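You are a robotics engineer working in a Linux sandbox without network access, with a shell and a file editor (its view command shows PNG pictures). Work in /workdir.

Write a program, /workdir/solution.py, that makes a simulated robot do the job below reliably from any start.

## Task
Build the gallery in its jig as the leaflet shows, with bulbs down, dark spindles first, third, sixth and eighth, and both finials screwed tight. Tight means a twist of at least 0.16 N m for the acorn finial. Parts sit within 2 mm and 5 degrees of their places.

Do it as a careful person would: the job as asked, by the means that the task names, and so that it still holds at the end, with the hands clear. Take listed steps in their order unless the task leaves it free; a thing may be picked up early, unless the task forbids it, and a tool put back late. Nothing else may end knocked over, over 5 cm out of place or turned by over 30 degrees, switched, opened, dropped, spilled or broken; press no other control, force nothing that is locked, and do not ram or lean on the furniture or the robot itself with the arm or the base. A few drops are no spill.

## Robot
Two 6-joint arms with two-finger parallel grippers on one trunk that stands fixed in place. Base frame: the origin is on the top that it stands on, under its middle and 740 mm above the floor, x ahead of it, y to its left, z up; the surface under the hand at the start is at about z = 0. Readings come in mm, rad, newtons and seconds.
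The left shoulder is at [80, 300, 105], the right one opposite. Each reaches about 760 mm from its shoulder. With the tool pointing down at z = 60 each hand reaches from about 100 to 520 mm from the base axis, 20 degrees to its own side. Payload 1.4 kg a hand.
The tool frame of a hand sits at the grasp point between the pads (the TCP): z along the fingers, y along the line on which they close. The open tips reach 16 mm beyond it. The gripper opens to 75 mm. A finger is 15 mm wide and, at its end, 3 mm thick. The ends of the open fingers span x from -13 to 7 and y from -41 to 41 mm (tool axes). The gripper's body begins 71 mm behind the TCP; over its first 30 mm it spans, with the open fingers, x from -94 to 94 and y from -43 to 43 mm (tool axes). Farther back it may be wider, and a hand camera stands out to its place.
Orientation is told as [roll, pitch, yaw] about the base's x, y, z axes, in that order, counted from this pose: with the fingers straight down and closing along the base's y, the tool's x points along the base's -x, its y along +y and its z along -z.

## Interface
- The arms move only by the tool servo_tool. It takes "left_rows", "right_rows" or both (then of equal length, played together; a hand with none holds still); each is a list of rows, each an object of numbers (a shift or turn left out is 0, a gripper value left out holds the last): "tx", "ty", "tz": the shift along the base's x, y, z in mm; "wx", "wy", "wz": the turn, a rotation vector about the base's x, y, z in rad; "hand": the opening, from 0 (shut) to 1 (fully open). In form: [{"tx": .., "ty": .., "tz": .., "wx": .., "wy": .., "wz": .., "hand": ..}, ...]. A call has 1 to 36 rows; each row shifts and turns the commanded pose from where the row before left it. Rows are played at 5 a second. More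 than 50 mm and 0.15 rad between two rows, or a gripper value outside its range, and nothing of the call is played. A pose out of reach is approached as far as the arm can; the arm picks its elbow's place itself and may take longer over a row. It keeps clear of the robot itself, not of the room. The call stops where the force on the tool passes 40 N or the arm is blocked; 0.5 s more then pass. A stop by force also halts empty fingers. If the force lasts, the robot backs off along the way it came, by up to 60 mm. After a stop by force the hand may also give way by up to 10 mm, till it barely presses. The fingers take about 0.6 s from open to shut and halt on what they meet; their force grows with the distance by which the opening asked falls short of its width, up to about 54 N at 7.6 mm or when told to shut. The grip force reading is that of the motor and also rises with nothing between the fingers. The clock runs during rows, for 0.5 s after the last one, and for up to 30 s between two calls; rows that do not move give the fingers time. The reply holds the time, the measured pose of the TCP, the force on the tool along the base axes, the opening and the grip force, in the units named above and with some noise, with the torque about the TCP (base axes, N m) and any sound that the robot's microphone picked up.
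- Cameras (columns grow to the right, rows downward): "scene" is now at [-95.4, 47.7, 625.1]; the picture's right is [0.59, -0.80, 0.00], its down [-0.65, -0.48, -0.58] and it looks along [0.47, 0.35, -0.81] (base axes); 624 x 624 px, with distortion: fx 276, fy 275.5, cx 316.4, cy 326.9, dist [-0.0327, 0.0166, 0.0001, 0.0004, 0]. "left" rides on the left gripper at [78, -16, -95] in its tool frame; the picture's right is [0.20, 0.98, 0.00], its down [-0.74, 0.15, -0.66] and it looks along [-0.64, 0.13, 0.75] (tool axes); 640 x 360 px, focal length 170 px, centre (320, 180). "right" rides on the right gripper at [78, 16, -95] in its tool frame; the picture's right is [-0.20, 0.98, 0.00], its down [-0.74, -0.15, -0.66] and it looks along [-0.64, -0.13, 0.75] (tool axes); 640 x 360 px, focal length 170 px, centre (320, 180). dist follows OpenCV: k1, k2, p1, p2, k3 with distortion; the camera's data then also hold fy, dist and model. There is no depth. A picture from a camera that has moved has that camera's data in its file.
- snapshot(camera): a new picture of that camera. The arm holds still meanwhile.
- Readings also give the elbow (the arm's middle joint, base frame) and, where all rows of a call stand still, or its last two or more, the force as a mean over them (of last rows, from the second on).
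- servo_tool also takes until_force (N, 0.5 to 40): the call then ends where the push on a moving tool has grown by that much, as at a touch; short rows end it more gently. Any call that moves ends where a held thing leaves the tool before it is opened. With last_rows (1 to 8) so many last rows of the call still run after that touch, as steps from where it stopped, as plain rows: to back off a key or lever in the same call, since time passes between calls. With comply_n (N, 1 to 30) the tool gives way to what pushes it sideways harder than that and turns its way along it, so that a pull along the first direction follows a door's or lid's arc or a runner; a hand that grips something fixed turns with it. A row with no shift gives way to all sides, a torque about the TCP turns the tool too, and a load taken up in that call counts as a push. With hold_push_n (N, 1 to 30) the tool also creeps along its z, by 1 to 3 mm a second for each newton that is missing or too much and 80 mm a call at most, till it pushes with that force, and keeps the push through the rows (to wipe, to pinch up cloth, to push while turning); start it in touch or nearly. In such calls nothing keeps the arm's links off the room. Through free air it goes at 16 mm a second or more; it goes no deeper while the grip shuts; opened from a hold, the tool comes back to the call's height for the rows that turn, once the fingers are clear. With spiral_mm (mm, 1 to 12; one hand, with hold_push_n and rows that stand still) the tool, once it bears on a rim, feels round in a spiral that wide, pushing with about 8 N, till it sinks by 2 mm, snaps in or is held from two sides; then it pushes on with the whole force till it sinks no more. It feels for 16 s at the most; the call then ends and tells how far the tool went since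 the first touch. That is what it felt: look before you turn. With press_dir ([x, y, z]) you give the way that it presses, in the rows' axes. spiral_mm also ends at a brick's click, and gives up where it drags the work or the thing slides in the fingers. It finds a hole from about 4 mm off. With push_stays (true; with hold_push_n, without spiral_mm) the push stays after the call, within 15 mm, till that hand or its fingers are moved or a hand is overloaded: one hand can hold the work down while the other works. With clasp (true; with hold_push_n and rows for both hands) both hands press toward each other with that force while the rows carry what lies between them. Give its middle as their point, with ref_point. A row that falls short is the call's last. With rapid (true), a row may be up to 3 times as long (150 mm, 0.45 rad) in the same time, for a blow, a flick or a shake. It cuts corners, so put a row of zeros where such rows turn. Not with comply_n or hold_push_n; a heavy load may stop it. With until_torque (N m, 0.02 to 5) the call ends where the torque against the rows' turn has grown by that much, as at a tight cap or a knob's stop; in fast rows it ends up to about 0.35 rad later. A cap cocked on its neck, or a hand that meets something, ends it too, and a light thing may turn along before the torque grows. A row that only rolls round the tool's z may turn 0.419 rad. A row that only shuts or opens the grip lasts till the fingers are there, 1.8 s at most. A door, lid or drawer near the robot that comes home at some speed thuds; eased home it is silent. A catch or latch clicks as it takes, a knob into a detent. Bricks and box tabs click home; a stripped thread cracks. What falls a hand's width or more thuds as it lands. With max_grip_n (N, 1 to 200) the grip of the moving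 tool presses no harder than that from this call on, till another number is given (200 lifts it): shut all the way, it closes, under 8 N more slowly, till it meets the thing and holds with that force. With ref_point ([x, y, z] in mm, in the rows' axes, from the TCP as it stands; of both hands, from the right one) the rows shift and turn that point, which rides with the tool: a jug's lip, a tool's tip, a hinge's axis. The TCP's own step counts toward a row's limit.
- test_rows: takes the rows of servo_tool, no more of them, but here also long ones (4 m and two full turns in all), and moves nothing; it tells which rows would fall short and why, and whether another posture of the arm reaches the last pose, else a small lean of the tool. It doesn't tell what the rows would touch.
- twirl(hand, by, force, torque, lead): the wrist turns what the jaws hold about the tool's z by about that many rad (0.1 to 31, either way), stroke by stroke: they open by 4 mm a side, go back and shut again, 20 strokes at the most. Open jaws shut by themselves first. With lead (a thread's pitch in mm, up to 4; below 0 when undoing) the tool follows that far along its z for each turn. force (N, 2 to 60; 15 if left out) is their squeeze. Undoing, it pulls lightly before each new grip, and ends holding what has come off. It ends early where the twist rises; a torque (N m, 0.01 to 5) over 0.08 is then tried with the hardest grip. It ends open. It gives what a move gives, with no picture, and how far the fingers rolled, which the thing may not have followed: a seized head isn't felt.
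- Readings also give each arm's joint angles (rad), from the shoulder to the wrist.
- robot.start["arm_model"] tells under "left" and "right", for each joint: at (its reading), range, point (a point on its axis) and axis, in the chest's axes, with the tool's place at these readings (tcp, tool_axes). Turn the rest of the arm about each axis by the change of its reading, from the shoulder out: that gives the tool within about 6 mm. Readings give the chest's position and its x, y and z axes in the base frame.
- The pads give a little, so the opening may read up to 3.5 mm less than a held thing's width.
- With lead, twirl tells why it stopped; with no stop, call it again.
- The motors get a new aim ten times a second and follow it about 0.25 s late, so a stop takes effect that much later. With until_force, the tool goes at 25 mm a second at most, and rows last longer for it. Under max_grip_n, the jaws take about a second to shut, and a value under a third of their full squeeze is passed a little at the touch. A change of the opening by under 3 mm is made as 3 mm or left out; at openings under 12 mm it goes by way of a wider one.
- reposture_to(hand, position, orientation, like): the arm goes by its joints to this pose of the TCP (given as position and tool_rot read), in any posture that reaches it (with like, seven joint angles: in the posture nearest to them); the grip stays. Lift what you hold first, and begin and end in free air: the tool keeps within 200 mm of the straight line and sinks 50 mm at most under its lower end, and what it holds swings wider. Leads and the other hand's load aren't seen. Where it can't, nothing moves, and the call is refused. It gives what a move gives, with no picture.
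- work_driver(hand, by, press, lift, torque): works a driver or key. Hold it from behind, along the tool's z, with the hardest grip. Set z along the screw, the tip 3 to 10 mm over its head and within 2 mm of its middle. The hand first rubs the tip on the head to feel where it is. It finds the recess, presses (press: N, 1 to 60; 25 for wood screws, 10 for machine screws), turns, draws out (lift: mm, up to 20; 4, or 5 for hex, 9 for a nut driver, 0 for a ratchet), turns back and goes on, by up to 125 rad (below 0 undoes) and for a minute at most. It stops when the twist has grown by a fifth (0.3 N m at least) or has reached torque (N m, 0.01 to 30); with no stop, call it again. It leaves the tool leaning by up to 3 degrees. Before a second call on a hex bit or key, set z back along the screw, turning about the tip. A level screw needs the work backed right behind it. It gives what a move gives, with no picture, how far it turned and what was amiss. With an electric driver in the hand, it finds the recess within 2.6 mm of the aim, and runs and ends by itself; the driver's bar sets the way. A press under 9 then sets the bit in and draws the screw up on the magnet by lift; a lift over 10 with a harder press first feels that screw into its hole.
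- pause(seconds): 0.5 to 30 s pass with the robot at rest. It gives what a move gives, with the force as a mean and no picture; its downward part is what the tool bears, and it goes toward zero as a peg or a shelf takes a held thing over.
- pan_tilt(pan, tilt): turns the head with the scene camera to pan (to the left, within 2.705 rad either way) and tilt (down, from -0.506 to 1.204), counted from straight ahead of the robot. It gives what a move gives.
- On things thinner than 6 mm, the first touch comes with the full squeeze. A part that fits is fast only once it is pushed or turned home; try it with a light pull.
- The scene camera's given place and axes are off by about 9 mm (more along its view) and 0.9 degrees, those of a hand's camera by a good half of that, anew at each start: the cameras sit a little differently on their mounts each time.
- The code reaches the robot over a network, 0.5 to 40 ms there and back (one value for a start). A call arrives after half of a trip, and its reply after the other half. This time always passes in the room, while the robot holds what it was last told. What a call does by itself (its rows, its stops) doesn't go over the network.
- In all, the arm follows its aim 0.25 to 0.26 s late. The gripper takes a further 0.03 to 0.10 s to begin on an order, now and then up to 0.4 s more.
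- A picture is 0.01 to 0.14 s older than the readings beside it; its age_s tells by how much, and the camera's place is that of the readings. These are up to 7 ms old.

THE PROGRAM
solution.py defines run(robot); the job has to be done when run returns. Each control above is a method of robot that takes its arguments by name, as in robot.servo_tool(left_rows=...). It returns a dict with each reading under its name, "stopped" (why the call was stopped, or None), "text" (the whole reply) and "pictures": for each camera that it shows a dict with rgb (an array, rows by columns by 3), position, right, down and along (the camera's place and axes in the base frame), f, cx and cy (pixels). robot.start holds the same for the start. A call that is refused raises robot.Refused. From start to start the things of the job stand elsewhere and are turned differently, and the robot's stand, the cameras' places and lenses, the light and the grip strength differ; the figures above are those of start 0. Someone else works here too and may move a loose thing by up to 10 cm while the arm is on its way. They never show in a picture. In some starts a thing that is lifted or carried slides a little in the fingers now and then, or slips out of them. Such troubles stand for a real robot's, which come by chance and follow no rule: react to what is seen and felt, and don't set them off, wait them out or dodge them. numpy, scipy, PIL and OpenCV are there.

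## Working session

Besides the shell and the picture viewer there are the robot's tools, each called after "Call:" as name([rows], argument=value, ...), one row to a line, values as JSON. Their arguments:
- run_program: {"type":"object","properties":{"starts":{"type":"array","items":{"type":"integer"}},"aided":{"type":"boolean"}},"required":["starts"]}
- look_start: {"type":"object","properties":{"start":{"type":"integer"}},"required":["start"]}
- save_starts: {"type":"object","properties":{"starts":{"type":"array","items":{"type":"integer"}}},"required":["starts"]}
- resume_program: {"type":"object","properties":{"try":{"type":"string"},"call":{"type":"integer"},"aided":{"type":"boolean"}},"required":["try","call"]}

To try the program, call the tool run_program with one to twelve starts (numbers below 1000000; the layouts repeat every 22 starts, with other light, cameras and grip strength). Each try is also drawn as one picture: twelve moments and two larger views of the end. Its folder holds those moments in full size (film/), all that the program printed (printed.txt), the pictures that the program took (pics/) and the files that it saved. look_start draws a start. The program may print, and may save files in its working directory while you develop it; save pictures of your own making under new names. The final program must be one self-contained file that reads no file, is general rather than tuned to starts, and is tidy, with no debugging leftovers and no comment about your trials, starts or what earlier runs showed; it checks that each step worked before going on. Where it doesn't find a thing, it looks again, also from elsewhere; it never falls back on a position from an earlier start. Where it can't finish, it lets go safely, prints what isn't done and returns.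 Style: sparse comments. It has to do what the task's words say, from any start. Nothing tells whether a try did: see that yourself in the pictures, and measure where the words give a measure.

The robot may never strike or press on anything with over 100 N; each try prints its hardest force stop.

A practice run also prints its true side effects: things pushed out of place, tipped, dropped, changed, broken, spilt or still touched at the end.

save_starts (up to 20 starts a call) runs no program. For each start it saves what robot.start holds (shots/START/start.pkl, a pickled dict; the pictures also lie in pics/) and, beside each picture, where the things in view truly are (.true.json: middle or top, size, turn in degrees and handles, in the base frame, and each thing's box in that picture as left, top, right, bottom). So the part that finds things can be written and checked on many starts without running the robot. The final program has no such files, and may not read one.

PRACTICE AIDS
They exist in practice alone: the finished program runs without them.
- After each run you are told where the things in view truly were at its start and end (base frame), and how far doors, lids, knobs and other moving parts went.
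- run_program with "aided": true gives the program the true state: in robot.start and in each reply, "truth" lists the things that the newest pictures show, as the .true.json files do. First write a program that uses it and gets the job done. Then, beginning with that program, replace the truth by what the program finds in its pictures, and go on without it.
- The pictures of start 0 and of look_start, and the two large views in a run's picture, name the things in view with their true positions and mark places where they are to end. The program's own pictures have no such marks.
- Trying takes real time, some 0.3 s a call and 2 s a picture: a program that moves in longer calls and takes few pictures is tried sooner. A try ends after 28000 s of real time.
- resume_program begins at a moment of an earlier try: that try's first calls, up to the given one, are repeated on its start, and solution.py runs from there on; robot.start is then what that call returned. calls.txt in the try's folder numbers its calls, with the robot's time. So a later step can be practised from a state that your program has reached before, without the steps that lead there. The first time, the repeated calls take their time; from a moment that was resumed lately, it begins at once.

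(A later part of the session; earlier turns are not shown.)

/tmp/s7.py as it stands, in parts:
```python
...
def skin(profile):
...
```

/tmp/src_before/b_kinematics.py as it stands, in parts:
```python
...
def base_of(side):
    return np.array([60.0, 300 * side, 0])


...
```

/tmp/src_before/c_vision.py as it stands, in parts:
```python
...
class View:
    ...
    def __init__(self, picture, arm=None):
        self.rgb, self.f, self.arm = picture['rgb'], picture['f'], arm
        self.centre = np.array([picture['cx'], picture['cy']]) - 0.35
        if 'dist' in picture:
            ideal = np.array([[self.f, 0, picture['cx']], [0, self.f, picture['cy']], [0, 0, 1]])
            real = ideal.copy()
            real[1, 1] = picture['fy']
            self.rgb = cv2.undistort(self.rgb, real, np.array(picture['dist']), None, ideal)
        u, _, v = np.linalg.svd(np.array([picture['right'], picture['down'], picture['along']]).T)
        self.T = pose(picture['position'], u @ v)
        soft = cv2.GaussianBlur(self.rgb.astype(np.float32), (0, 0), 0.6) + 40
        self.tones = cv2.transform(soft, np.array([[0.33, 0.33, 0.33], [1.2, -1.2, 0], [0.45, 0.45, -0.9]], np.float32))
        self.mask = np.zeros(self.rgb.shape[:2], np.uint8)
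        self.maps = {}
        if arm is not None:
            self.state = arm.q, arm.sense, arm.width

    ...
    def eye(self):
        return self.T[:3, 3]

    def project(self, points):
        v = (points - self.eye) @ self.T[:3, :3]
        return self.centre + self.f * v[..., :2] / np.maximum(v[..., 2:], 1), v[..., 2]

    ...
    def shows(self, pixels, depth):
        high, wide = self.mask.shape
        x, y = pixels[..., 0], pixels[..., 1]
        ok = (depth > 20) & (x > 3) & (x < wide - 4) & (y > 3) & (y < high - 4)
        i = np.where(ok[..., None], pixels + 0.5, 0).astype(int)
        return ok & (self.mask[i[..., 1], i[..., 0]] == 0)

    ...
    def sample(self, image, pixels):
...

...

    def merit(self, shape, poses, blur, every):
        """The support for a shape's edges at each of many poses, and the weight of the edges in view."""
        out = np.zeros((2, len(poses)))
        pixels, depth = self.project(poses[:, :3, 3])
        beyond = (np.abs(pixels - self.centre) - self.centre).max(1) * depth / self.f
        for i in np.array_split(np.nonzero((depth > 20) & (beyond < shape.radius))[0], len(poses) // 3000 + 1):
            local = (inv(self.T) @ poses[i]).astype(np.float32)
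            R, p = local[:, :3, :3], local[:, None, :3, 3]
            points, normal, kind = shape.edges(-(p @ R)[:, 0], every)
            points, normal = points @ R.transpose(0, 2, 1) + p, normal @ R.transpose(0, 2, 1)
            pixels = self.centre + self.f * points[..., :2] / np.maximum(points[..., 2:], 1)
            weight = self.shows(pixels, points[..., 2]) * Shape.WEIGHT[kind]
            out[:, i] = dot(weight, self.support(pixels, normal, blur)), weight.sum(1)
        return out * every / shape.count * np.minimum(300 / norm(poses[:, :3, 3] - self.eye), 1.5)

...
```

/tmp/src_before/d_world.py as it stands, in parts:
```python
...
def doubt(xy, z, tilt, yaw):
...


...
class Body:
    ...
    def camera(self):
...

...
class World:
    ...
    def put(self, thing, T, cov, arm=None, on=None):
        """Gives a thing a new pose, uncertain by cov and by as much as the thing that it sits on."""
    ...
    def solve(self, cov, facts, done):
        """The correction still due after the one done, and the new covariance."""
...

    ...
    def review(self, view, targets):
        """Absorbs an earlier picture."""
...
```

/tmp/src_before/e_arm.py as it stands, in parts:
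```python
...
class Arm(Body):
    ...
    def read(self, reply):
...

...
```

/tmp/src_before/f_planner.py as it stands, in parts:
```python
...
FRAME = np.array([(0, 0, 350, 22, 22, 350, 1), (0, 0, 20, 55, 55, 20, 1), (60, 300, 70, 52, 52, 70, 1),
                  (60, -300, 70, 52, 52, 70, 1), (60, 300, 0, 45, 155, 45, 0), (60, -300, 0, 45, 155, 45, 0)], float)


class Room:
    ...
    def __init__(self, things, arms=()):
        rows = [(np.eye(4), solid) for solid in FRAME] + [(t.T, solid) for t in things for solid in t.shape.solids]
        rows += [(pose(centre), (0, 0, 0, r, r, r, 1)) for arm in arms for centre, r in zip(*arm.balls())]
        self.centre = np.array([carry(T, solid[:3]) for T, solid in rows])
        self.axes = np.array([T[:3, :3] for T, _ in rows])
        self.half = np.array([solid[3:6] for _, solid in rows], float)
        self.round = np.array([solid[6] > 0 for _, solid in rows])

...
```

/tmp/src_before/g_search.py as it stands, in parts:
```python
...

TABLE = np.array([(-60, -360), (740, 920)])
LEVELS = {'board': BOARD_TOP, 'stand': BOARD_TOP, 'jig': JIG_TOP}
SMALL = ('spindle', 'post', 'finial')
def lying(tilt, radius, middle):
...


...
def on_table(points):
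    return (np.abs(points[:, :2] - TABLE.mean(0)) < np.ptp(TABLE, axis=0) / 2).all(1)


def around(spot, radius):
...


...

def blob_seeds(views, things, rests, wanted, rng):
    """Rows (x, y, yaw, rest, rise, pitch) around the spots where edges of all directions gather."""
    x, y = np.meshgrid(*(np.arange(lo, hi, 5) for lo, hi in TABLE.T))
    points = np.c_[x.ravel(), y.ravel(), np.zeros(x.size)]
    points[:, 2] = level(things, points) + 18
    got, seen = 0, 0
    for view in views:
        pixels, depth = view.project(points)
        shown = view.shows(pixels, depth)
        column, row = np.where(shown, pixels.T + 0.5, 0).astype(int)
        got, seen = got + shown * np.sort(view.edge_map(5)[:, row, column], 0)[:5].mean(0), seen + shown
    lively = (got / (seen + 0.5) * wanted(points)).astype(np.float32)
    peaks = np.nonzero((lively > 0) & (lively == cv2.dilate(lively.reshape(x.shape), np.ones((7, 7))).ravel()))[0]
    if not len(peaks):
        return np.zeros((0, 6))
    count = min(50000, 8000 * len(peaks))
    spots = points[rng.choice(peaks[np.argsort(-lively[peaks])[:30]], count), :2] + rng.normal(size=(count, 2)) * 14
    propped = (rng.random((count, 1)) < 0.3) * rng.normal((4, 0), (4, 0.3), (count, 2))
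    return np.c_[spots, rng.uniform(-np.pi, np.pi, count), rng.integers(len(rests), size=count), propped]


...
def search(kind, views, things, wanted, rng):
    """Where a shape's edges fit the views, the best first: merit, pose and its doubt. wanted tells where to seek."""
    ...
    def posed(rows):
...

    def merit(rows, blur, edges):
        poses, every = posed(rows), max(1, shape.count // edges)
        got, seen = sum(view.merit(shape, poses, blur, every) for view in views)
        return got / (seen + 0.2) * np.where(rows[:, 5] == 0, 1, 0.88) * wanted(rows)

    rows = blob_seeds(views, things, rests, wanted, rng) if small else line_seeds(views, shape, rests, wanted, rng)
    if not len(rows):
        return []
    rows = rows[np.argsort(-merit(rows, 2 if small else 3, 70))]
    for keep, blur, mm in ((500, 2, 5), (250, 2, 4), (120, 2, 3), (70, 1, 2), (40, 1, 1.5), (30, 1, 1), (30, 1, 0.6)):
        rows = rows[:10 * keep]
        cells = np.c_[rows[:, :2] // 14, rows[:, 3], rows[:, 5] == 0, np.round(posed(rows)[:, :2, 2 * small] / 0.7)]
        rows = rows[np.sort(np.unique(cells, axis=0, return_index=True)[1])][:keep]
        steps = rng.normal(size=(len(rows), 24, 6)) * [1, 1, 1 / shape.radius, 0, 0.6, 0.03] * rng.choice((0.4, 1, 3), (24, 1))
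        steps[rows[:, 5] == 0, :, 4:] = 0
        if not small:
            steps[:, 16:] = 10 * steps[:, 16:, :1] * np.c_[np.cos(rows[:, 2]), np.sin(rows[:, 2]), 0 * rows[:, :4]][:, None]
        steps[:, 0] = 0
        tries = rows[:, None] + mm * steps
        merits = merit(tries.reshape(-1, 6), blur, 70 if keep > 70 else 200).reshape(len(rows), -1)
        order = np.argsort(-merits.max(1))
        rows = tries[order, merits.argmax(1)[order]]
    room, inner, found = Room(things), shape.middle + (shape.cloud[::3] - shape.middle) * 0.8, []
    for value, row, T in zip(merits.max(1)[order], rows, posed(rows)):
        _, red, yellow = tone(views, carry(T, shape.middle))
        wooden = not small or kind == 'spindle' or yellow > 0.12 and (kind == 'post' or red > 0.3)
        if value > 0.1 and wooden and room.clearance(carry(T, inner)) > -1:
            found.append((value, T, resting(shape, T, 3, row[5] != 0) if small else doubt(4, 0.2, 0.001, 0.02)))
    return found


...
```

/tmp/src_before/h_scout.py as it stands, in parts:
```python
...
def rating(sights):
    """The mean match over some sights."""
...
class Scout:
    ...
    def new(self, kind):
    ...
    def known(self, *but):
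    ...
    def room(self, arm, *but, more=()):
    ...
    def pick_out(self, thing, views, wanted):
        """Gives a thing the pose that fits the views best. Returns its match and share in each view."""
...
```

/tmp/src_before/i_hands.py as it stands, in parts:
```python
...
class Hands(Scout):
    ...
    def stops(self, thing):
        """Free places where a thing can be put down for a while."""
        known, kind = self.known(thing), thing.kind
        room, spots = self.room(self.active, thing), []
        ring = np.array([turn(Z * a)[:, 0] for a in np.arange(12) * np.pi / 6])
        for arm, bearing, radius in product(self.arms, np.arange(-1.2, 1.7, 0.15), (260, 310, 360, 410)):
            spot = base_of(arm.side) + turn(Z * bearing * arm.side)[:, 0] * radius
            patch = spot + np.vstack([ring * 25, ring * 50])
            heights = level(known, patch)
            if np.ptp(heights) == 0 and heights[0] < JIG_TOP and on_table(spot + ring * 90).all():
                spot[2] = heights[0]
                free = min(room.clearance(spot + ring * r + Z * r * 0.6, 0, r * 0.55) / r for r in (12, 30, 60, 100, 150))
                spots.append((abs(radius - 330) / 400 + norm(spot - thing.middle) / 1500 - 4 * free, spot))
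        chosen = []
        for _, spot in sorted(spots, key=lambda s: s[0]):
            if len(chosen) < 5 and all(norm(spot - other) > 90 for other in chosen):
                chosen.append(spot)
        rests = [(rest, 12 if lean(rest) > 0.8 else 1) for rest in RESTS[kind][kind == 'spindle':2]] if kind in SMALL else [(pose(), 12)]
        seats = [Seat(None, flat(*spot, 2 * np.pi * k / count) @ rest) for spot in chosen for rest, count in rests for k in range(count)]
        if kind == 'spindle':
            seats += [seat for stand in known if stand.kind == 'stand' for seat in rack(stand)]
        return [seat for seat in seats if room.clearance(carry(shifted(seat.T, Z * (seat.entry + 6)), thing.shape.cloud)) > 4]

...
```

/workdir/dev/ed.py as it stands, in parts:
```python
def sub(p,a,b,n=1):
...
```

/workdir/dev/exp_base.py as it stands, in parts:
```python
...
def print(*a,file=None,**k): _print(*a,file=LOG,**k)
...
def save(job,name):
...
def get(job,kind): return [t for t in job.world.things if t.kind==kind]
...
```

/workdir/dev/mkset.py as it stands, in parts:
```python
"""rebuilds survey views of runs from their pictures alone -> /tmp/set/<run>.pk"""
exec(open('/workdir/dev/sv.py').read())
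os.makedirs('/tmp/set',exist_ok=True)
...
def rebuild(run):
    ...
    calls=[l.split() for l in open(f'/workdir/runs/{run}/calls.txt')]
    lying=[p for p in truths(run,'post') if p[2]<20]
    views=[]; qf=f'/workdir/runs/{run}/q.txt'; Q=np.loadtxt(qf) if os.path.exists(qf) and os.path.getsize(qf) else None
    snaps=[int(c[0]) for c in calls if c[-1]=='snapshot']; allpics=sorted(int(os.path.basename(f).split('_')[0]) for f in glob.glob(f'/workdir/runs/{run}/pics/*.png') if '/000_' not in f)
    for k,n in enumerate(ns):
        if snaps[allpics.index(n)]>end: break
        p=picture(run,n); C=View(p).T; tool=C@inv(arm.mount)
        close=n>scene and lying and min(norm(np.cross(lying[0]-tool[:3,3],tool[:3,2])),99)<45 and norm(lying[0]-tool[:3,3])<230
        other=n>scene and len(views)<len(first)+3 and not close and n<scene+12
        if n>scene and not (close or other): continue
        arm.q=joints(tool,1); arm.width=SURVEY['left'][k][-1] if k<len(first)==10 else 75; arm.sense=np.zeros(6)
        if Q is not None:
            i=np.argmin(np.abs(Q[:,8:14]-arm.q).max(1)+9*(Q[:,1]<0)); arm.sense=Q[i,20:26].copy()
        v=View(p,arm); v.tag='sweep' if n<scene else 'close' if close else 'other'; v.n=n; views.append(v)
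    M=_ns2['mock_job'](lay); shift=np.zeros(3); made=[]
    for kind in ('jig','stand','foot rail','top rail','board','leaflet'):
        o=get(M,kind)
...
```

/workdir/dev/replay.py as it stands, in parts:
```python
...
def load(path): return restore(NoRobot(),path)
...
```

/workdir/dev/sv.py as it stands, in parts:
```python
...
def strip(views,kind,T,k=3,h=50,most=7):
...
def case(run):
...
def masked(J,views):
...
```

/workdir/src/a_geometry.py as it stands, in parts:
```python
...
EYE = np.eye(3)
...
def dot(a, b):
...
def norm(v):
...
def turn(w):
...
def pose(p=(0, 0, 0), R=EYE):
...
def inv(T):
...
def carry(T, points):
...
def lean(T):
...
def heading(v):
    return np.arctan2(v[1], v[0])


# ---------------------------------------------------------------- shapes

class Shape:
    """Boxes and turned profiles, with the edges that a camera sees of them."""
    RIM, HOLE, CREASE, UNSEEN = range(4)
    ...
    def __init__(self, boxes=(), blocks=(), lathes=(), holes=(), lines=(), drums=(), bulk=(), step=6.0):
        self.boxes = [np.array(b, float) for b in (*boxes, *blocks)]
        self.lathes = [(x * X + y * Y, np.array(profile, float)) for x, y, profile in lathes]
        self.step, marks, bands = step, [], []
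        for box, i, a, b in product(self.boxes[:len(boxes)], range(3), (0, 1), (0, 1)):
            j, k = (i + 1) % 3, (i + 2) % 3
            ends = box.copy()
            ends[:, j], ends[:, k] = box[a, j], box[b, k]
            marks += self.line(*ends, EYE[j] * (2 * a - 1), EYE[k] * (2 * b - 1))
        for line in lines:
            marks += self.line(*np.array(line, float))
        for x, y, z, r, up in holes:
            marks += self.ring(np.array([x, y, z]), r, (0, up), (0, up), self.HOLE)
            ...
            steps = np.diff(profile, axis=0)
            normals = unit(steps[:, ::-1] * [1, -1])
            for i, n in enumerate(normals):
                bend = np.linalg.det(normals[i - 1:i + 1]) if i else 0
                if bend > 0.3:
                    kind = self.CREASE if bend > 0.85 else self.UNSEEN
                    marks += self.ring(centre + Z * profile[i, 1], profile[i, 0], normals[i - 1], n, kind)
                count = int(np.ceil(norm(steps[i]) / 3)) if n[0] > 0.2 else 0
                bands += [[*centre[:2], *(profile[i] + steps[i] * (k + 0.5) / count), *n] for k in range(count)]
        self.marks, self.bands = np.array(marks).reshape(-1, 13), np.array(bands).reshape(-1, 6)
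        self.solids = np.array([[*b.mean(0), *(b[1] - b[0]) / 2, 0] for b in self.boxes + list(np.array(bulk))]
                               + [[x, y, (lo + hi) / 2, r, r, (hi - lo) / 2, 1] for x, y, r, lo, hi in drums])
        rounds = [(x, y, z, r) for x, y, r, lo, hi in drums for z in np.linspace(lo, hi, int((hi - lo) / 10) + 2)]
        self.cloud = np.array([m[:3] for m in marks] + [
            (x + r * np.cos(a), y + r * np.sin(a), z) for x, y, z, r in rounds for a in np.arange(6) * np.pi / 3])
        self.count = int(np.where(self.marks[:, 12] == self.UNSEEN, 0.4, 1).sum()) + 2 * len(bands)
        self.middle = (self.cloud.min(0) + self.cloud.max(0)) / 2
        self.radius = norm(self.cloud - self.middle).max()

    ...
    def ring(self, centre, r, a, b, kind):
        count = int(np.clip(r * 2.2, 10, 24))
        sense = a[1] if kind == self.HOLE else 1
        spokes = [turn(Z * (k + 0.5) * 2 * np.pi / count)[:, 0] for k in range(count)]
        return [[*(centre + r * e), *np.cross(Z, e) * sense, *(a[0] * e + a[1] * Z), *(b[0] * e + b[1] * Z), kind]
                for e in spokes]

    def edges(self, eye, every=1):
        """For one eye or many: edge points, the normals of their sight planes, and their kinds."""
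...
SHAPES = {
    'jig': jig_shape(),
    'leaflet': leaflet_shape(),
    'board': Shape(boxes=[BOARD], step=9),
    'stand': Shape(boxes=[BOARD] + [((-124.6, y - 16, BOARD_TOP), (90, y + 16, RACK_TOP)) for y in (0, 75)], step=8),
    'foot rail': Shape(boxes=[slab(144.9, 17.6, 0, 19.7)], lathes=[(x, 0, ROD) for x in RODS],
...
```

View /tmp/m.png

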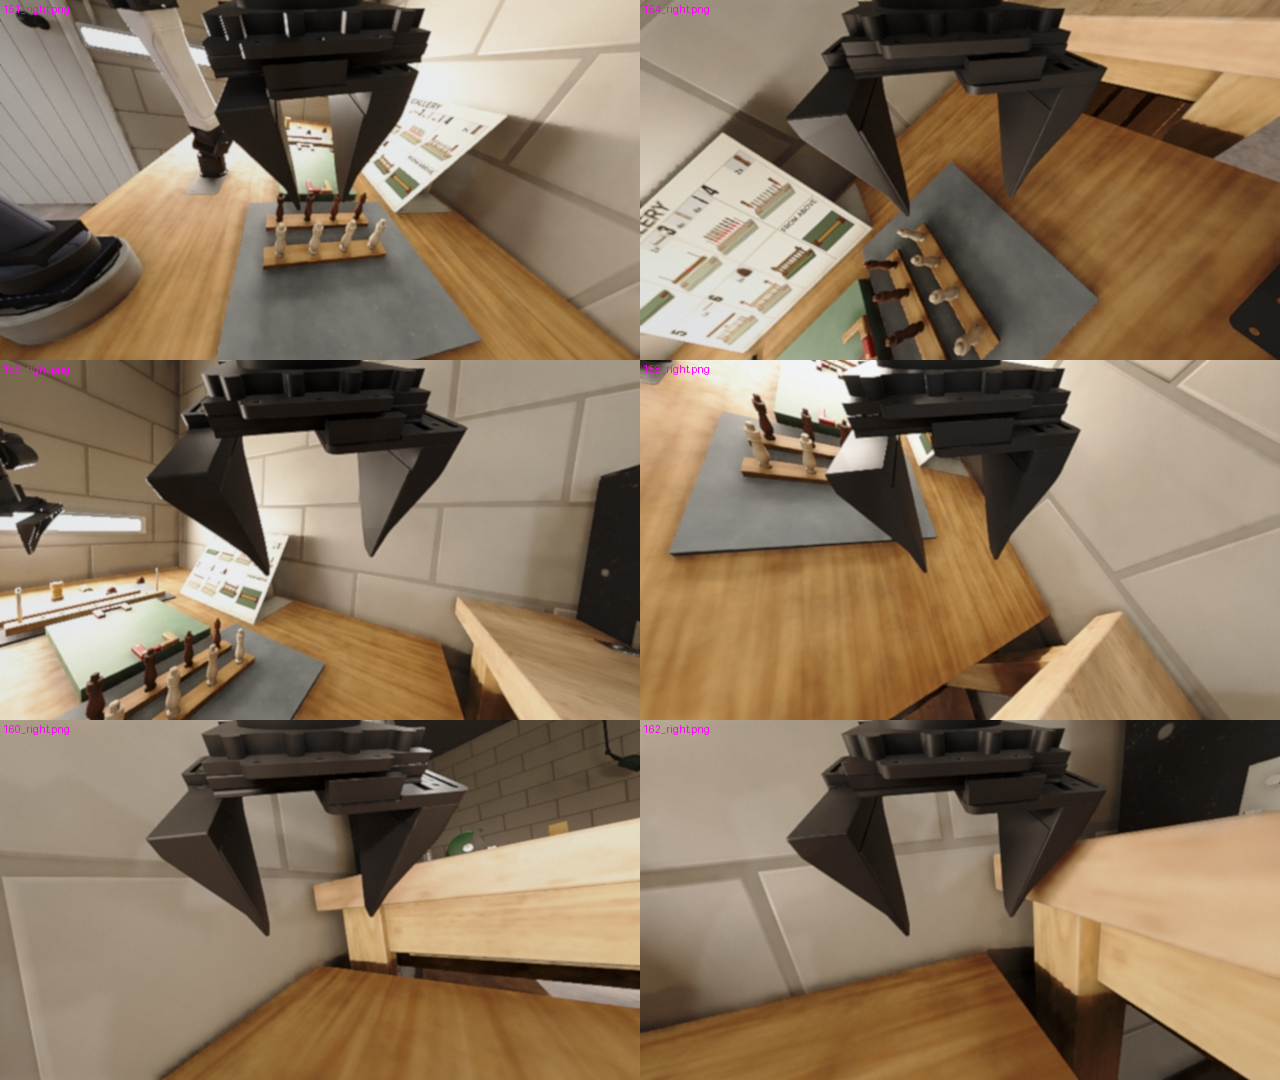

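```bash
cd /workdir; cat dev/ed.py; python - <<'E'
exec(open('/workdir/dev/ed.py').read())
sub('src/a_geometry.py',"""        self.step, marks, bands = step, [], []
""","""        self.step, marks, bands, skin = step, [], [], []
""")
sub('src/a_geometry.py',"""                bands += [[*centre[:2], *(profile[i] + steps[i] * (k + 0.5) / count), *n] for k in range(count)]
""","""                bands += [[*centre[:2], *(profile[i] + steps[i] * (k + 0.5) / count), *n] for k in range(count)]
                count = int(np.ceil(norm(steps[i]) / 6))
                rings = [profile[i] + steps[i] * (k + 0.5) / count for k in range(count)]
                skin += [[*(centre + r * e + z * Z), *(n[0] * e + n[1] * Z)] for r, z in rings for e in spokes(12) if r > 4]
""")
sub('src/a_geometry.py',"""        self.marks, self.bands = np.array(marks).reshape(-1, 13), np.array(bands).reshape(-1, 6)
""","""        self.marks, self.bands = np.array(marks).reshape(-1, 13), np.array(bands).reshape(-1, 6)
        self.skin = np.array(skin, np.float32)
""")
sub('src/a_geometry.py',"""        count = int(np.clip(r * 2.2, 10, 24))
        sense = a[1] if kind == self.HOLE else 1
        spokes = [turn(Z * (k + 0.5) * 2 * np.pi / count)[:, 0] for k in range(count)]
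        return [[*(centre + r * e), *np.cross(Z, e) * sense, *(a[0] * e + a[1] * Z), *(b[0] * e + b[1] * Z), kind]
                for e in spokes]
""","""        sense = a[1] if kind == self.HOLE else 1
        return [[*(centre + r * e), *np.cross(Z, e) * sense, *(a[0] * e + a[1] * Z), *(b[0] * e + b[1] * Z), kind]
                for e in spokes(int(np.clip(r * 2.2, 10, 24)))]
""")
sub('src/a_geometry.py',"""    return np.arctan2(v[1], v[0])

""","""    return np.arctan2(v[1], v[0])


def spokes(count):
    return np.array([turn(Z * (k + 0.5) * 2 * np.pi / count)[:, 0] for k in range(count)])

""")
sub('src/i_hands.py',"""        room, spots = self.room(self.active, thing), []
        ring = np.array([turn(Z * a)[:, 0] for a in np.arange(12) * np.pi / 6])
""","""        room, spots, ring = self.room(self.active, thing), [], spokes(12)
""")
sub('src/c_vision.py',"""    def merit(self, shape, poses, blur, every):
        \"\"\"The support for a shape's edges at each of many poses, and the weight of the edges in view.\"\"\"
        out = np.zeros((2, len(poses)))
        pixels, depth = self.project(poses[:, :3, 3])
        beyond = (np.abs(pixels - self.centre) - self.centre).max(1) * depth / self.f
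        for i in np.array_split(np.nonzero((depth > 20) & (beyond < shape.radius))[0], len(poses) // 3000 + 1):
            local = (inv(self.T) @ poses[i]).astype(np.float32)
            R, p = local[:, :3, :3], local[:, None, :3, 3]
            points, normal, kind = shape.edges(-(p @ R)[:, 0], every)
""","""    def batches(self, shape, poses):
        \"\"\"Those of many poses that may be in view: their numbers, and their axes and places before the camera.\"\"\"
        pixels, depth = self.project(poses[:, :3, 3])
        beyond = (np.abs(pixels - self.centre) - self.centre).max(1) * depth / self.f
        near = np.nonzero((depth > 20) & (beyond < shape.radius))[0]
        for first in range(0, len(near), 3000):
            local = (inv(self.T) @ poses[near[first:first + 3000]]).astype(np.float32)
            yield near[first:first + 3000], local[:, :3, :3], local[:, None, :3, 3]

    def moments(self, shape, poses):
        \"\"\"For each pose: the joint spread of a turned part's normals and of the brightness seen there, and its weight.\"\"\"
        spread, total = np.zeros((len(poses), 4, 4)), np.zeros(len(poses))
        for i, R, p in self.batches(shape, poses):
            points, normals = shape.skin[:, :3] @ R.transpose(0, 2, 1) + p, shape.skin[:, 3:] @ R.transpose(0, 2, 1)
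            pixels, far = self.centre + self.f * points[..., :2] / np.maximum(points[..., 2:], 1), norm(points)
            facing = -dot(points, normals) / far
            weight = self.shows(pixels, points[..., 2]) * (facing > 0.2) * facing * np.minimum(200 / far, 1.5) ** 2
            values = np.dstack([shape.skin[:, 3:] + 0 * normals, np.log(self.sample(self.tones, pixels)[..., 0])])
            total[i] = weight.sum(1)
            values -= weight[:, None] @ values / (total[i, None, None] + 1e-6)
            spread[i] = values.transpose(0, 2, 1) @ (values * weight[..., None])
        return spread, total

    def merit(self, shape, poses, blur, every):
        \"\"\"The support for a shape's edges at each of many poses, and the weight of the edges in view.\"\"\"
        out = np.zeros((2, len(poses)))
        for i, R, p in self.batches(shape, poses):
            points, normal, kind = shape.edges(-(p @ R)[:, 0], every)
""")
sub('src/g_search.py',"""def blob_seeds(""","""def roundness(shape, poses, views):
    \"\"\"How far the light and shade at each pose follow from the form of a turned part. Its cast shadow does not pass.\"\"\"
    spread, total = map(sum, zip(*(view.moments(shape, poses) for view in views)))
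    light = np.linalg.solve(spread[:, :3, :3] + 0.1 * EYE, spread[:, :3, 3:])[..., 0]
    return dot(light, spread[:, :3, 3]) / (spread[:, 3, 3] + 0.02 * total + 0.1)


def blob_seeds(""")
sub('src/g_search.py',"""    def merit(rows, blur, edges):
        poses, every = posed(rows), max(1, shape.count // edges)
        got, seen = sum(view.merit(shape, poses, blur, every) for view in views)
        return got / (seen + 0.2) * np.where""","""    def merit(rows, blur, edges, shaded=small):
        poses, every = posed(rows), max(1, shape.count // edges)
        got, seen = sum(view.merit(shape, poses, blur, every) for view in views)
        value = got / (seen + 0.2) + (0.3 * roundness(shape, poses, views) if shaded else 0)
        return value * np.where""")
sub('src/g_search.py',"""    rows = rows[np.argsort(-merit(rows, 2 if small else 3, 70))]
""","""    rows = rows[np.argsort(-merit(rows, 2 if small else 3, 70, False))[:12000]]
    rows = rows[np.argsort(-merit(rows, 2, 70))] if small else rows
""")
sub('src/g_search.py',"""        wooden = not small or kind == 'spindle' or yellow > 0.12 and (kind == 'post' or red > 0.3)
        if value > 0.1 and wooden and""","""        if value > 0.1 and (kind != 'finial' or yellow > 0.12 and red > 0.3) and""")
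sub('src/g_search.py',"""TABLE = np.array([(-60, -360), (740, 920)])
""","""TABLE, REACH = np.array([(-60, -330), (740, 920)]), 670
""")
sub('src/g_search.py',"""    return (np.abs(points[:, :2] - TABLE.mean(0)) < np.ptp(TABLE, axis=0) / 2).all(1)
""","""    near = norm(np.c_[points[:, 0], np.abs(points[:, 1])] - base_of(1)[:2]) < REACH
    return near & (np.abs(points[:, :2] - TABLE.mean(0)) < np.ptp(TABLE, axis=0) / 2).all(1)
""")
sub('src/f_planner.py',"""(60, -300, 0, 45, 155, 45, 0)], float)
""","""(60, -300, 0, 45, 155, 45, 0)], float)
BEYOND_TABLE = (500, -700, 0, 700, 300, 220, 0)
""")
sub('src/f_planner.py',"""[(np.eye(4), solid) for solid in FRAME] + [(t.T, solid) for t in things for solid in t.shape.solids]
""","""[(np.eye(4), solid) for solid in (*FRAME, BEYOND_TABLE)]
        rows += [(t.T, solid) for t in things for solid in t.shape.solids]
""")
E
cat > /tmp/s5.py <<'E'
exec(open('/workdir/dev/sv.py').read())
for run in sys.argv[1:]:
    J,views,ref=case(run); T0=[T for T in ref['post'] if lean(T)>1][0]; c=carry(T0,SHAPES['post'].middle); rng=np.random.default_rng(0)
    for k in ref:
        for T in ref[k]:
            if T is not T0: J.world.put(J.new(k),T,doubt(1,1,.01,.01))
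    masked(J,views); out=run; far=[v for v in views if v.tag!='close']
    for vs,w,tol in ((far,on_table,25),(far,around(get(J,'board')[0].middle,300),25),(views,around(c,35),6)):
        t0=time.time(); r=search('post',vs,J.known(),w,rng); res=[(m,norm(carry(T,SHAPES['post'].middle)-c)) for m,T,_ in r]
        out+=' | %.2f vs %.2f (at %3.0f r%.2f) %.0fs'%(max([m for m,d in res if d<tol]+[0]),max([m for m,d in res if d>=tol]+[0]),res[0][1],roundness(SHAPES['post'],r[0][1][None],vs)[0],time.time()-t0)
    print(out,flush=True)
E
export OMP_NUM_THREADS=1 OPENBLAS_NUM_THREADS=1
(python /tmp/s5.py 037_start120 037_start111 037_start114 037_start112 037_start117 036_start106 > /tmp/a.txt 2>&1 &
python /tmp/s5.py 034_start62 033_start54 030_start45 030_start48 029_start46 029_start51 > /tmp/b.txt 2>&1; wait); cat /tmp/a.txt /tmp/b.txt
```

```text
def sub(p,a,b,n=1):
    p='/workdir/'+p; s=open(p).read(); assert a in s,(p,a); assert n==0 or s.count(a)==n,(p,a,s.count(a)); open(p,'w').write(s.replace(a,b))
037_start120 | 0.44 vs 0.30 (at   2 r0.76) 13s | 0.43 vs 0.30 (at   2 r0.76) 14s | 0.44 vs 0.33 (at   2 r0.76) 7s
037_start111 | 0.00 vs 0.29 (at 260 r0.32) 10s | 0.00 vs 0.33 (at 218 r0.35) 11s | 0.25 vs 0.22 (at   2 r0.21) 7s
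037_start114 | 0.45 vs 0.33 (at   0 r0.81) 10s | 0.45 vs 0.32 (at   0 r0.79) 13s | 0.50 vs 0.31 (at   1 r0.82) 10s
037_start112 | 0.42 vs 0.34 (at   1 r0.56) 13s | 0.42 vs 0.34 (at   1 r0.55) 15s | 0.43 vs 0.20 (at   1 r0.57) 14s
037_start117 | 0.48 vs 0.33 (at   2 r0.68) 10s | 0.47 vs 0.33 (at   3 r0.69) 12s | 0.51 vs 0.31 (at   2 r0.72) 12s
036_start106 | 0.46 vs 0.35 (at   1 r0.72) 12s | 0.46 vs 0.35 (at   1 r0.71) 14s | 0.47 vs 0.36 (at   1 r0.73) 16s
034_start62 | 0.52 vs 0.35 (at   0 r0.73) 15s | 0.52 vs 0.36 (at   1 r0.73) 15s | 0.53 vs 0.37 (at   1 r0.74) 14s
033_start54 | 0.55 vs 0.31 (at   1 r0.77) 10s | 0.55 vs 0.35 (at   1 r0.77) 12s | 0.57 vs 0.39 (at   1 r0.78) 9s
030_start45 | 0.42 vs 0.30 (at   2 r0.50) 10s | 0.42 vs 0.32 (at   2 r0.51) 13s | 0.46 vs 0.27 (at   2 r0.59) 9s
030_start48 | 0.51 vs 0.32 (at   1 r0.82) 10s | 0.51 vs 0.35 (at   1 r0.82) 14s | 0.57 vs 0.32 (at   1 r0.83) 11s
029_start46 | 0.50 vs 0.36 (at   0 r0.60) 14s | 0.50 vs 0.32 (at   1 r0.59) 16s | 0.52 vs 0.21 (at   1 r0.61) 13s
029_start51 | 0.48 vs 0.31 (at   3 r0.68) 11s | 0.48 vs 0.32 (at   3 r0.68) 14s | 0.53 vs 0.33 (at   3 r0.73) 12s
```

```bash
cd /workdir; cat > /tmp/s8.py <<'E'
exec(open('/workdir/dev/sv.py').read())
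sh=SHAPES['post']
def setlight(views,f):
    for v in views:
        soft=cv2.GaussianBlur(v.rgb.astype(np.float32),(0,0),.6); v.tones=v.tones0.copy(); v.tones[...,0]=f(soft)
for run in sorted(os.path.basename(f)[:-3] for f in glob.glob('/tmp/set/*.pk')):
    J,views,ref=case(run); c,out=pickle.load(open(f'/tmp/set/{run}.cand','rb'))
    for k in ref:
        for T in ref[k]:
            if lean(T)<1 or k=='finial': J.world.put(J.new(k),T,doubt(1,1,.01,.01))
    masked(J,views); far=[v for v in views if v.tag!='close']
    if '111' in run:
        r=search('post',views,J.known(),around(c,20),np.random.default_rng(0)); out[1]=[(m,T) for m,T,_ in r]; best=r[0][1]
        r=search('post',views,J.known(),around(get(J,'board')[0].middle,300),np.random.default_rng(0)); out[0]=[(m,T) for m,T,_ in r]
        print([(round(m,2),carry(T,sh.middle).round().tolist()) for m,T,_ in r[:30:3]])
        Image.fromarray(np.vstack([strip(views,'post',T,most=6) for T in (best,r[0][1])])).save('/tmp/m.png')
    P=np.array([T for o in out for m,T in o]); d=norm(np.array([carry(T,sh.middle) for T in P])-c); line=run
    for v in views: v.tones0=v.tones
    for f in (lambda s:s.mean(2)+40,lambda s:s[...,2]+20,lambda s:s[...,2]+40,lambda s:(s[...,2]*2+s[...,1])/3+25):
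        setlight(views,f); r=roundness(sh,P,far); o=np.maximum(*(roundness(sh,P@pose(Z*s),far) for s in (-50,50))); r2=r-o
        line+=' | %.2f %.2f %.2f slide %.2f %.2f'%(r[d<5].max(),r[(d>11)&(d<40)].max(),r[d>40].max(),r2[d<5].max(),r2[d>40].max())
    print(line)
E
python /tmp/s8.py | sed 's/np.float64//g'
```

```text
029_start46 | 0.59 0.16 0.27 slide 0.50 0.04 | 0.74 0.28 0.31 slide 0.65 0.07 | 0.72 0.27 0.21 slide 0.63 0.05 | 0.70 0.25 0.30 slide 0.60 0.06
029_start51 | 0.68 0.24 0.26 slide 0.64 0.01 | 0.75 0.28 0.32 slide 0.70 0.06 | 0.74 0.28 0.23 slide 0.69 0.05 | 0.74 0.27 0.32 slide 0.69 0.02
030_start45 | 0.50 0.13 0.32 slide 0.43 0.06 | 0.53 0.27 0.48 slide 0.44 0.10 | 0.51 0.25 0.39 slide 0.43 0.07 | 0.53 0.21 0.43 slide 0.45 0.09
030_start48 | 0.82 0.24 0.49 slide 0.73 0.11 | 0.88 0.22 0.58 slide 0.79 0.11 | 0.86 0.19 0.51 slide 0.77 0.11 | 0.87 0.21 0.53 slide 0.78 0.11
033_start54 | 0.77 0.42 0.36 slide 0.69 0.01 | 0.84 0.43 0.50 slide 0.75 0.03 | 0.82 0.42 0.43 slide 0.73 0.02 | 0.84 0.44 0.45 slide 0.75 0.02
034_start62 | 0.73 0.63 0.37 slide 0.66 0.03 | 0.77 0.69 0.54 slide 0.68 0.03 | 0.72 0.65 0.46 slide 0.64 0.03 | 0.78 0.68 0.48 slide 0.69 0.03
036_start106 | 0.72 0.56 0.40 slide 0.65 -0.03 | 0.77 0.59 0.56 slide 0.68 0.12 | 0.72 0.55 0.48 slide 0.64 0.11 | 0.77 0.60 0.50 slide 0.68 0.06
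[((0.33), [370.0, 603.0, 21.0]), ((0.32), [463.0, 906.0, 12.0]), ((0.3), [442.0, 914.0, 12.0]), ((0.29), [435.0, 919.0, 12.0]), ((0.28), [435.0, 917.0, 12.0]), ((0.27), [484.0, 890.0, 12.0])]
037_start111 | 0.21 0.17 0.38 slide 0.15 0.07 | 0.30 0.37 0.57 slide 0.23 0.08 | 0.28 0.33 0.50 slide 0.21 0.07 | 0.28 0.30 0.52 slide 0.21 0.06
037_start112 | 0.51 0.14 0.28 slide 0.44 0.05 | 0.68 0.22 0.31 slide 0.60 0.06 | 0.66 0.22 0.26 slide 0.59 0.04 | 0.63 0.20 0.31 slide 0.55 0.07
037_start114 | 0.81 0.23 0.43 slide 0.72 0.04 | 0.87 0.16 0.60 slide 0.77 0.02 | 0.85 0.14 0.54 slide 0.76 0.02 | 0.86 0.19 0.54 slide 0.77 0.03
037_start117 | 0.69 0.07 0.06 slide 0.65 0.01 | 0.76 0.14 0.11 slide 0.72 -0.00 | 0.74 0.13 0.09 slide 0.71 -0.00 | 0.74 0.12 0.07 slide 0.71 0.01
037_start120 | 0.76 0.21 0.23 slide 0.68 0.04 | 0.84 0.25 0.25 slide 0.74 0.11 | 0.82 0.23 0.23 slide 0.72 0.09 | 0.83 0.24 0.25 slide 0.73 0.07
```

View /tmp/m.png

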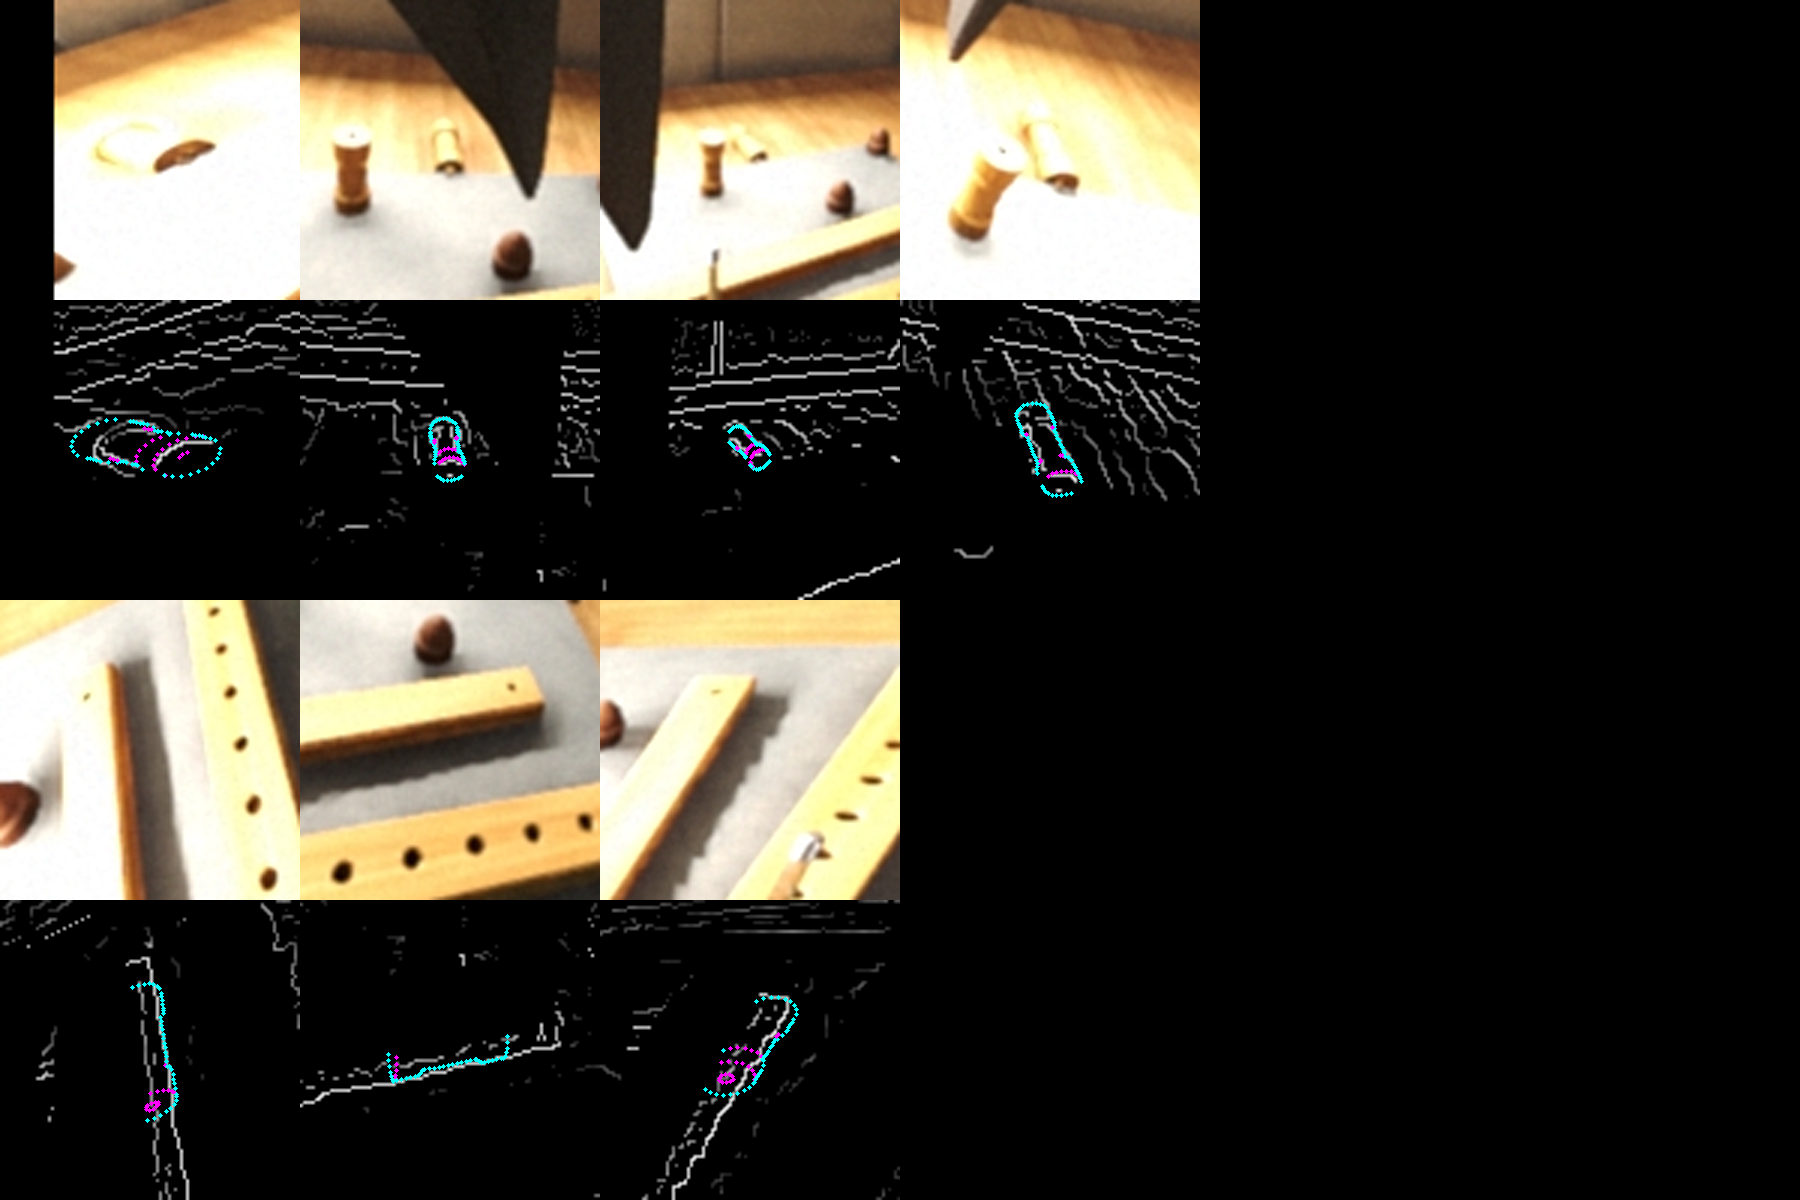

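```bash
cd /workdir; python - <<'E'
exec(open('/workdir/dev/ed.py').read())
sub('src/c_vision.py',"""        self.mask = np.zeros(self.rgb.shape[:2], np.uint8)
        self.maps = {}
""","""        self.light = np.log((soft[..., 1] + 2 * soft[..., 2]) / 3 - 15)  # on wood, red is the first to burn out
        self.mask, self.maps = np.zeros(self.rgb.shape[:2], np.uint8), {}
""")
sub('src/c_vision.py',"np.log(self.sample(self.tones, pixels)[..., 0])])","self.sample(self.light, pixels)])")
sub('src/g_search.py',"""    \"\"\"How far the light and shade at each pose follow from the form of a turned part. Its cast shadow does not pass.\"\"\"
    spread, total = map(sum, zip(*(view.moments(shape, poses) for view in views)))
    light = np.linalg.solve(spread[:, :3, :3] + 0.1 * EYE, spread[:, :3, 3:])[..., 0]
    return dot(light, spread[:, :3, 3]) / (spread[:, 3, 3] + 0.02 * total + 0.1)
""","""    \"\"\"How much better the form of a turned part explains the light and shade at each pose than beyond its ends.\"\"\"
    shares = []
    for slide in np.array([0, -1.5, 1.5]) * shape.radius:
        spread, total = map(sum, zip(*(view.moments(shape, poses @ pose(Z * slide)) for view in views)))
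        light = np.linalg.solve(spread[:, :3, :3] + 0.1 * EYE, spread[:, :3, 3:])[..., 0]
        shares.append(dot(light, spread[:, :3, 3]) / (spread[:, 3, 3] + 0.02 * total + 0.1))
    return shares[0] - np.maximum(*shares[1:])
""")
sub('src/g_search.py',"(0.3 * roundness(","(0.45 * roundness(")
sub('src/g_search.py',"[:12000]]","[:8000]]")
sub('dev/mkset.py',"other=n>scene and len(views)<len(first)+3 and not close and n<scene+12","other=n>scene and not close and (len(views)<len(first)+3 and n<scene+12 or '111' in run and norm(C[:3,3]-lying[0])<400 and n<80)")
E
python dev/mkset.py 037_start111 | cut -c1-80
cat > /tmp/s9.py <<'E'
exec(open('/workdir/dev/sv.py').read())
for run in sys.argv[1:]:
    J,views,ref=case(run); far=[v for v in views if v.tag!='close']; near=around(get(J,'board')[0].middle,300); print(run,len(far)); print=lambda *a,**k:None
    for t in (*J.finials,*J.posts):
        t0=time.time(); s=J.pick_out(t,far,near)
        if t.T is None: _print('  ',t.kind,'none'); continue
        d=min(norm(carry(T,t.shape.middle)-t.middle) for T in ref[t.kind]); best=sorted(s,key=lambda v:norm(v.eye-t.middle))[:3]
        _print('  ',t.kind,'lean %3.0f off %3.0f rating %.2f nearest %.2f round %.2f %.0fs'%(np.degrees(lean(t.T)),d,rating(s.values()),rating(sorted(s[v] for v in best)[-2:]),roundness(t.shape,t.T[None],best)[0],time.time()-t0),flush=True)
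    sp=get(J,'spindle'); 
    for v in far: J.world.review(v,sp)
    _print('   spindles',roundness(SHAPES['spindle'],np.array([t.T for t in sp]),far)); print=_print
E
export OMP_NUM_THREADS=1 OPENBLAS_NUM_THREADS=1
(python /tmp/s9.py 037_start111 037_start120 037_start114 037_start112 > /tmp/a.txt 2>&1 &
python /tmp/s9.py 037_start117 036_start106 030_start45 029_start46  > /tmp/b.txt 2>&1; wait); cat /tmp/a.txt /tmp/b.txt
```

```text
PICK board [329. 643.   5.] axis [ 1. -0. -0.] lean 0 rating 0.74 72 57 88 77 78
037_start111 [-6.  -1.2 -0. ] 0 ['jig', 'foot rail', 'top rail', 'stand', 'leafl
037_start111 19
   finial lean   0 off   2 rating 0.86 nearest 0.78 round 0.48 26s
   finial lean   0 off   1 rating 0.88 nearest 0.92 round 0.38 24s
   post lean   0 off   1 rating 0.74 nearest 0.71 round 0.58 25s
   post lean  90 off   2 rating 0.56 nearest 0.64 round 0.48 25s
   spindles [-0.29  0.17 -0.28  0.11  0.08  0.05 -0.08  0.15]
037_start120 13
   finial lean   4 off   1 rating 0.92 nearest 0.88 round 0.32 24s
   finial lean   8 off   1 rating 0.83 nearest 0.90 round 0.34 20s
   post lean   0 off   1 rating 0.84 nearest 0.89 round 0.56 24s
   post lean  90 off   2 rating 0.43 nearest 0.42 round 0.70 23s
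   spindles [-0.33  0.09 -0.26  0.04  0.08  0.02 -0.12  0.11]
037_start114 13
   finial lean   1 off   0 rating 0.87 nearest 0.91 round 0.35 24s
   finial lean   0 off   1 rating 0.83 nearest 0.90 round 0.27 21s
   post lean   0 off   1 rating 0.82 nearest 0.88 round 0.62 26s
   post lean  89 off   0 rating 0.54 nearest 0.73 round 0.68 25s
   spindles [-0.32  0.13 -0.29  0.03  0.11  0.04 -0.1   0.19]
037_start112 13
   finial lean 111 off   2 rating 0.88 nearest 0.85 round 0.26 25s
   finial lean   0 off   5 rating 0.92 nearest 0.87 round 0.29 24s
   post lean   0 off   2 rating 0.79 nearest 0.81 round 0.69 27s
   post lean  90 off   1 rating 0.62 nearest 0.65 round 0.57 28s
   spindles [-0.03 -0.3  -0.2  -0.06 -0.07 -0.06 -0.11 -0.16]
037_start117 13
   finial lean 110 off   3 rating 0.84 nearest 0.80 round 0.29 21s
   finial lean 110 off   3 rating 0.78 nearest 0.91 round 0.14 20s
   post lean   0 off   1 rating 0.85 nearest 0.87 round 0.61 22s
   post lean  91 off   3 rating 0.68 nearest 0.69 round 0.74 19s
   spindles [ 0.18  0.27 -0.16  0.16 -0.28  0.17 -0.2   0.15]
036_start106 13
   finial lean   1 off   1 rating 0.93 nearest 0.90 round 0.36 19s
   finial lean   0 off   2 rating 0.91 nearest 0.89 round 0.33 21s
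   post lean   0 off   1 rating 0.86 nearest 0.90 round 0.64 24s
   post lean  90 off   1 rating 0.65 nearest 0.75 round 0.50 24s
   spindles [ 0.16  0.22 -0.24  0.03 -0.24 -0.12 -0.2   0.04]
030_start45 13
   finial lean   1 off   1 rating 0.91 nearest 0.91 round 0.39 24s
   finial lean   1 off   1 rating 0.94 nearest 0.92 round 0.38 24s
   post lean   0 off   1 rating 0.90 nearest 0.88 round 0.65 26s
   post lean  89 off   1 rating 0.74 nearest 0.77 round 0.48 27s
   spindles [-0.25  0.17 -0.22  0.05  0.13  0.01 -0.06  0.14]
029_start46 13
   finial lean   0 off   5 rating 0.95 nearest 0.92 round 0.39 24s
   finial lean 110 off   2 rating 0.94 nearest 0.92 round 0.34 24s
   post lean   0 off   2 rating 0.81 nearest 0.78 round 0.70 28s
   post lean  90 off   1 rating 0.70 nearest 0.79 round 0.54 27s
   spindles [-0.11  0.06 -0.16 -0.03 -0.04 -0.06 -0.09 -0.15]
```

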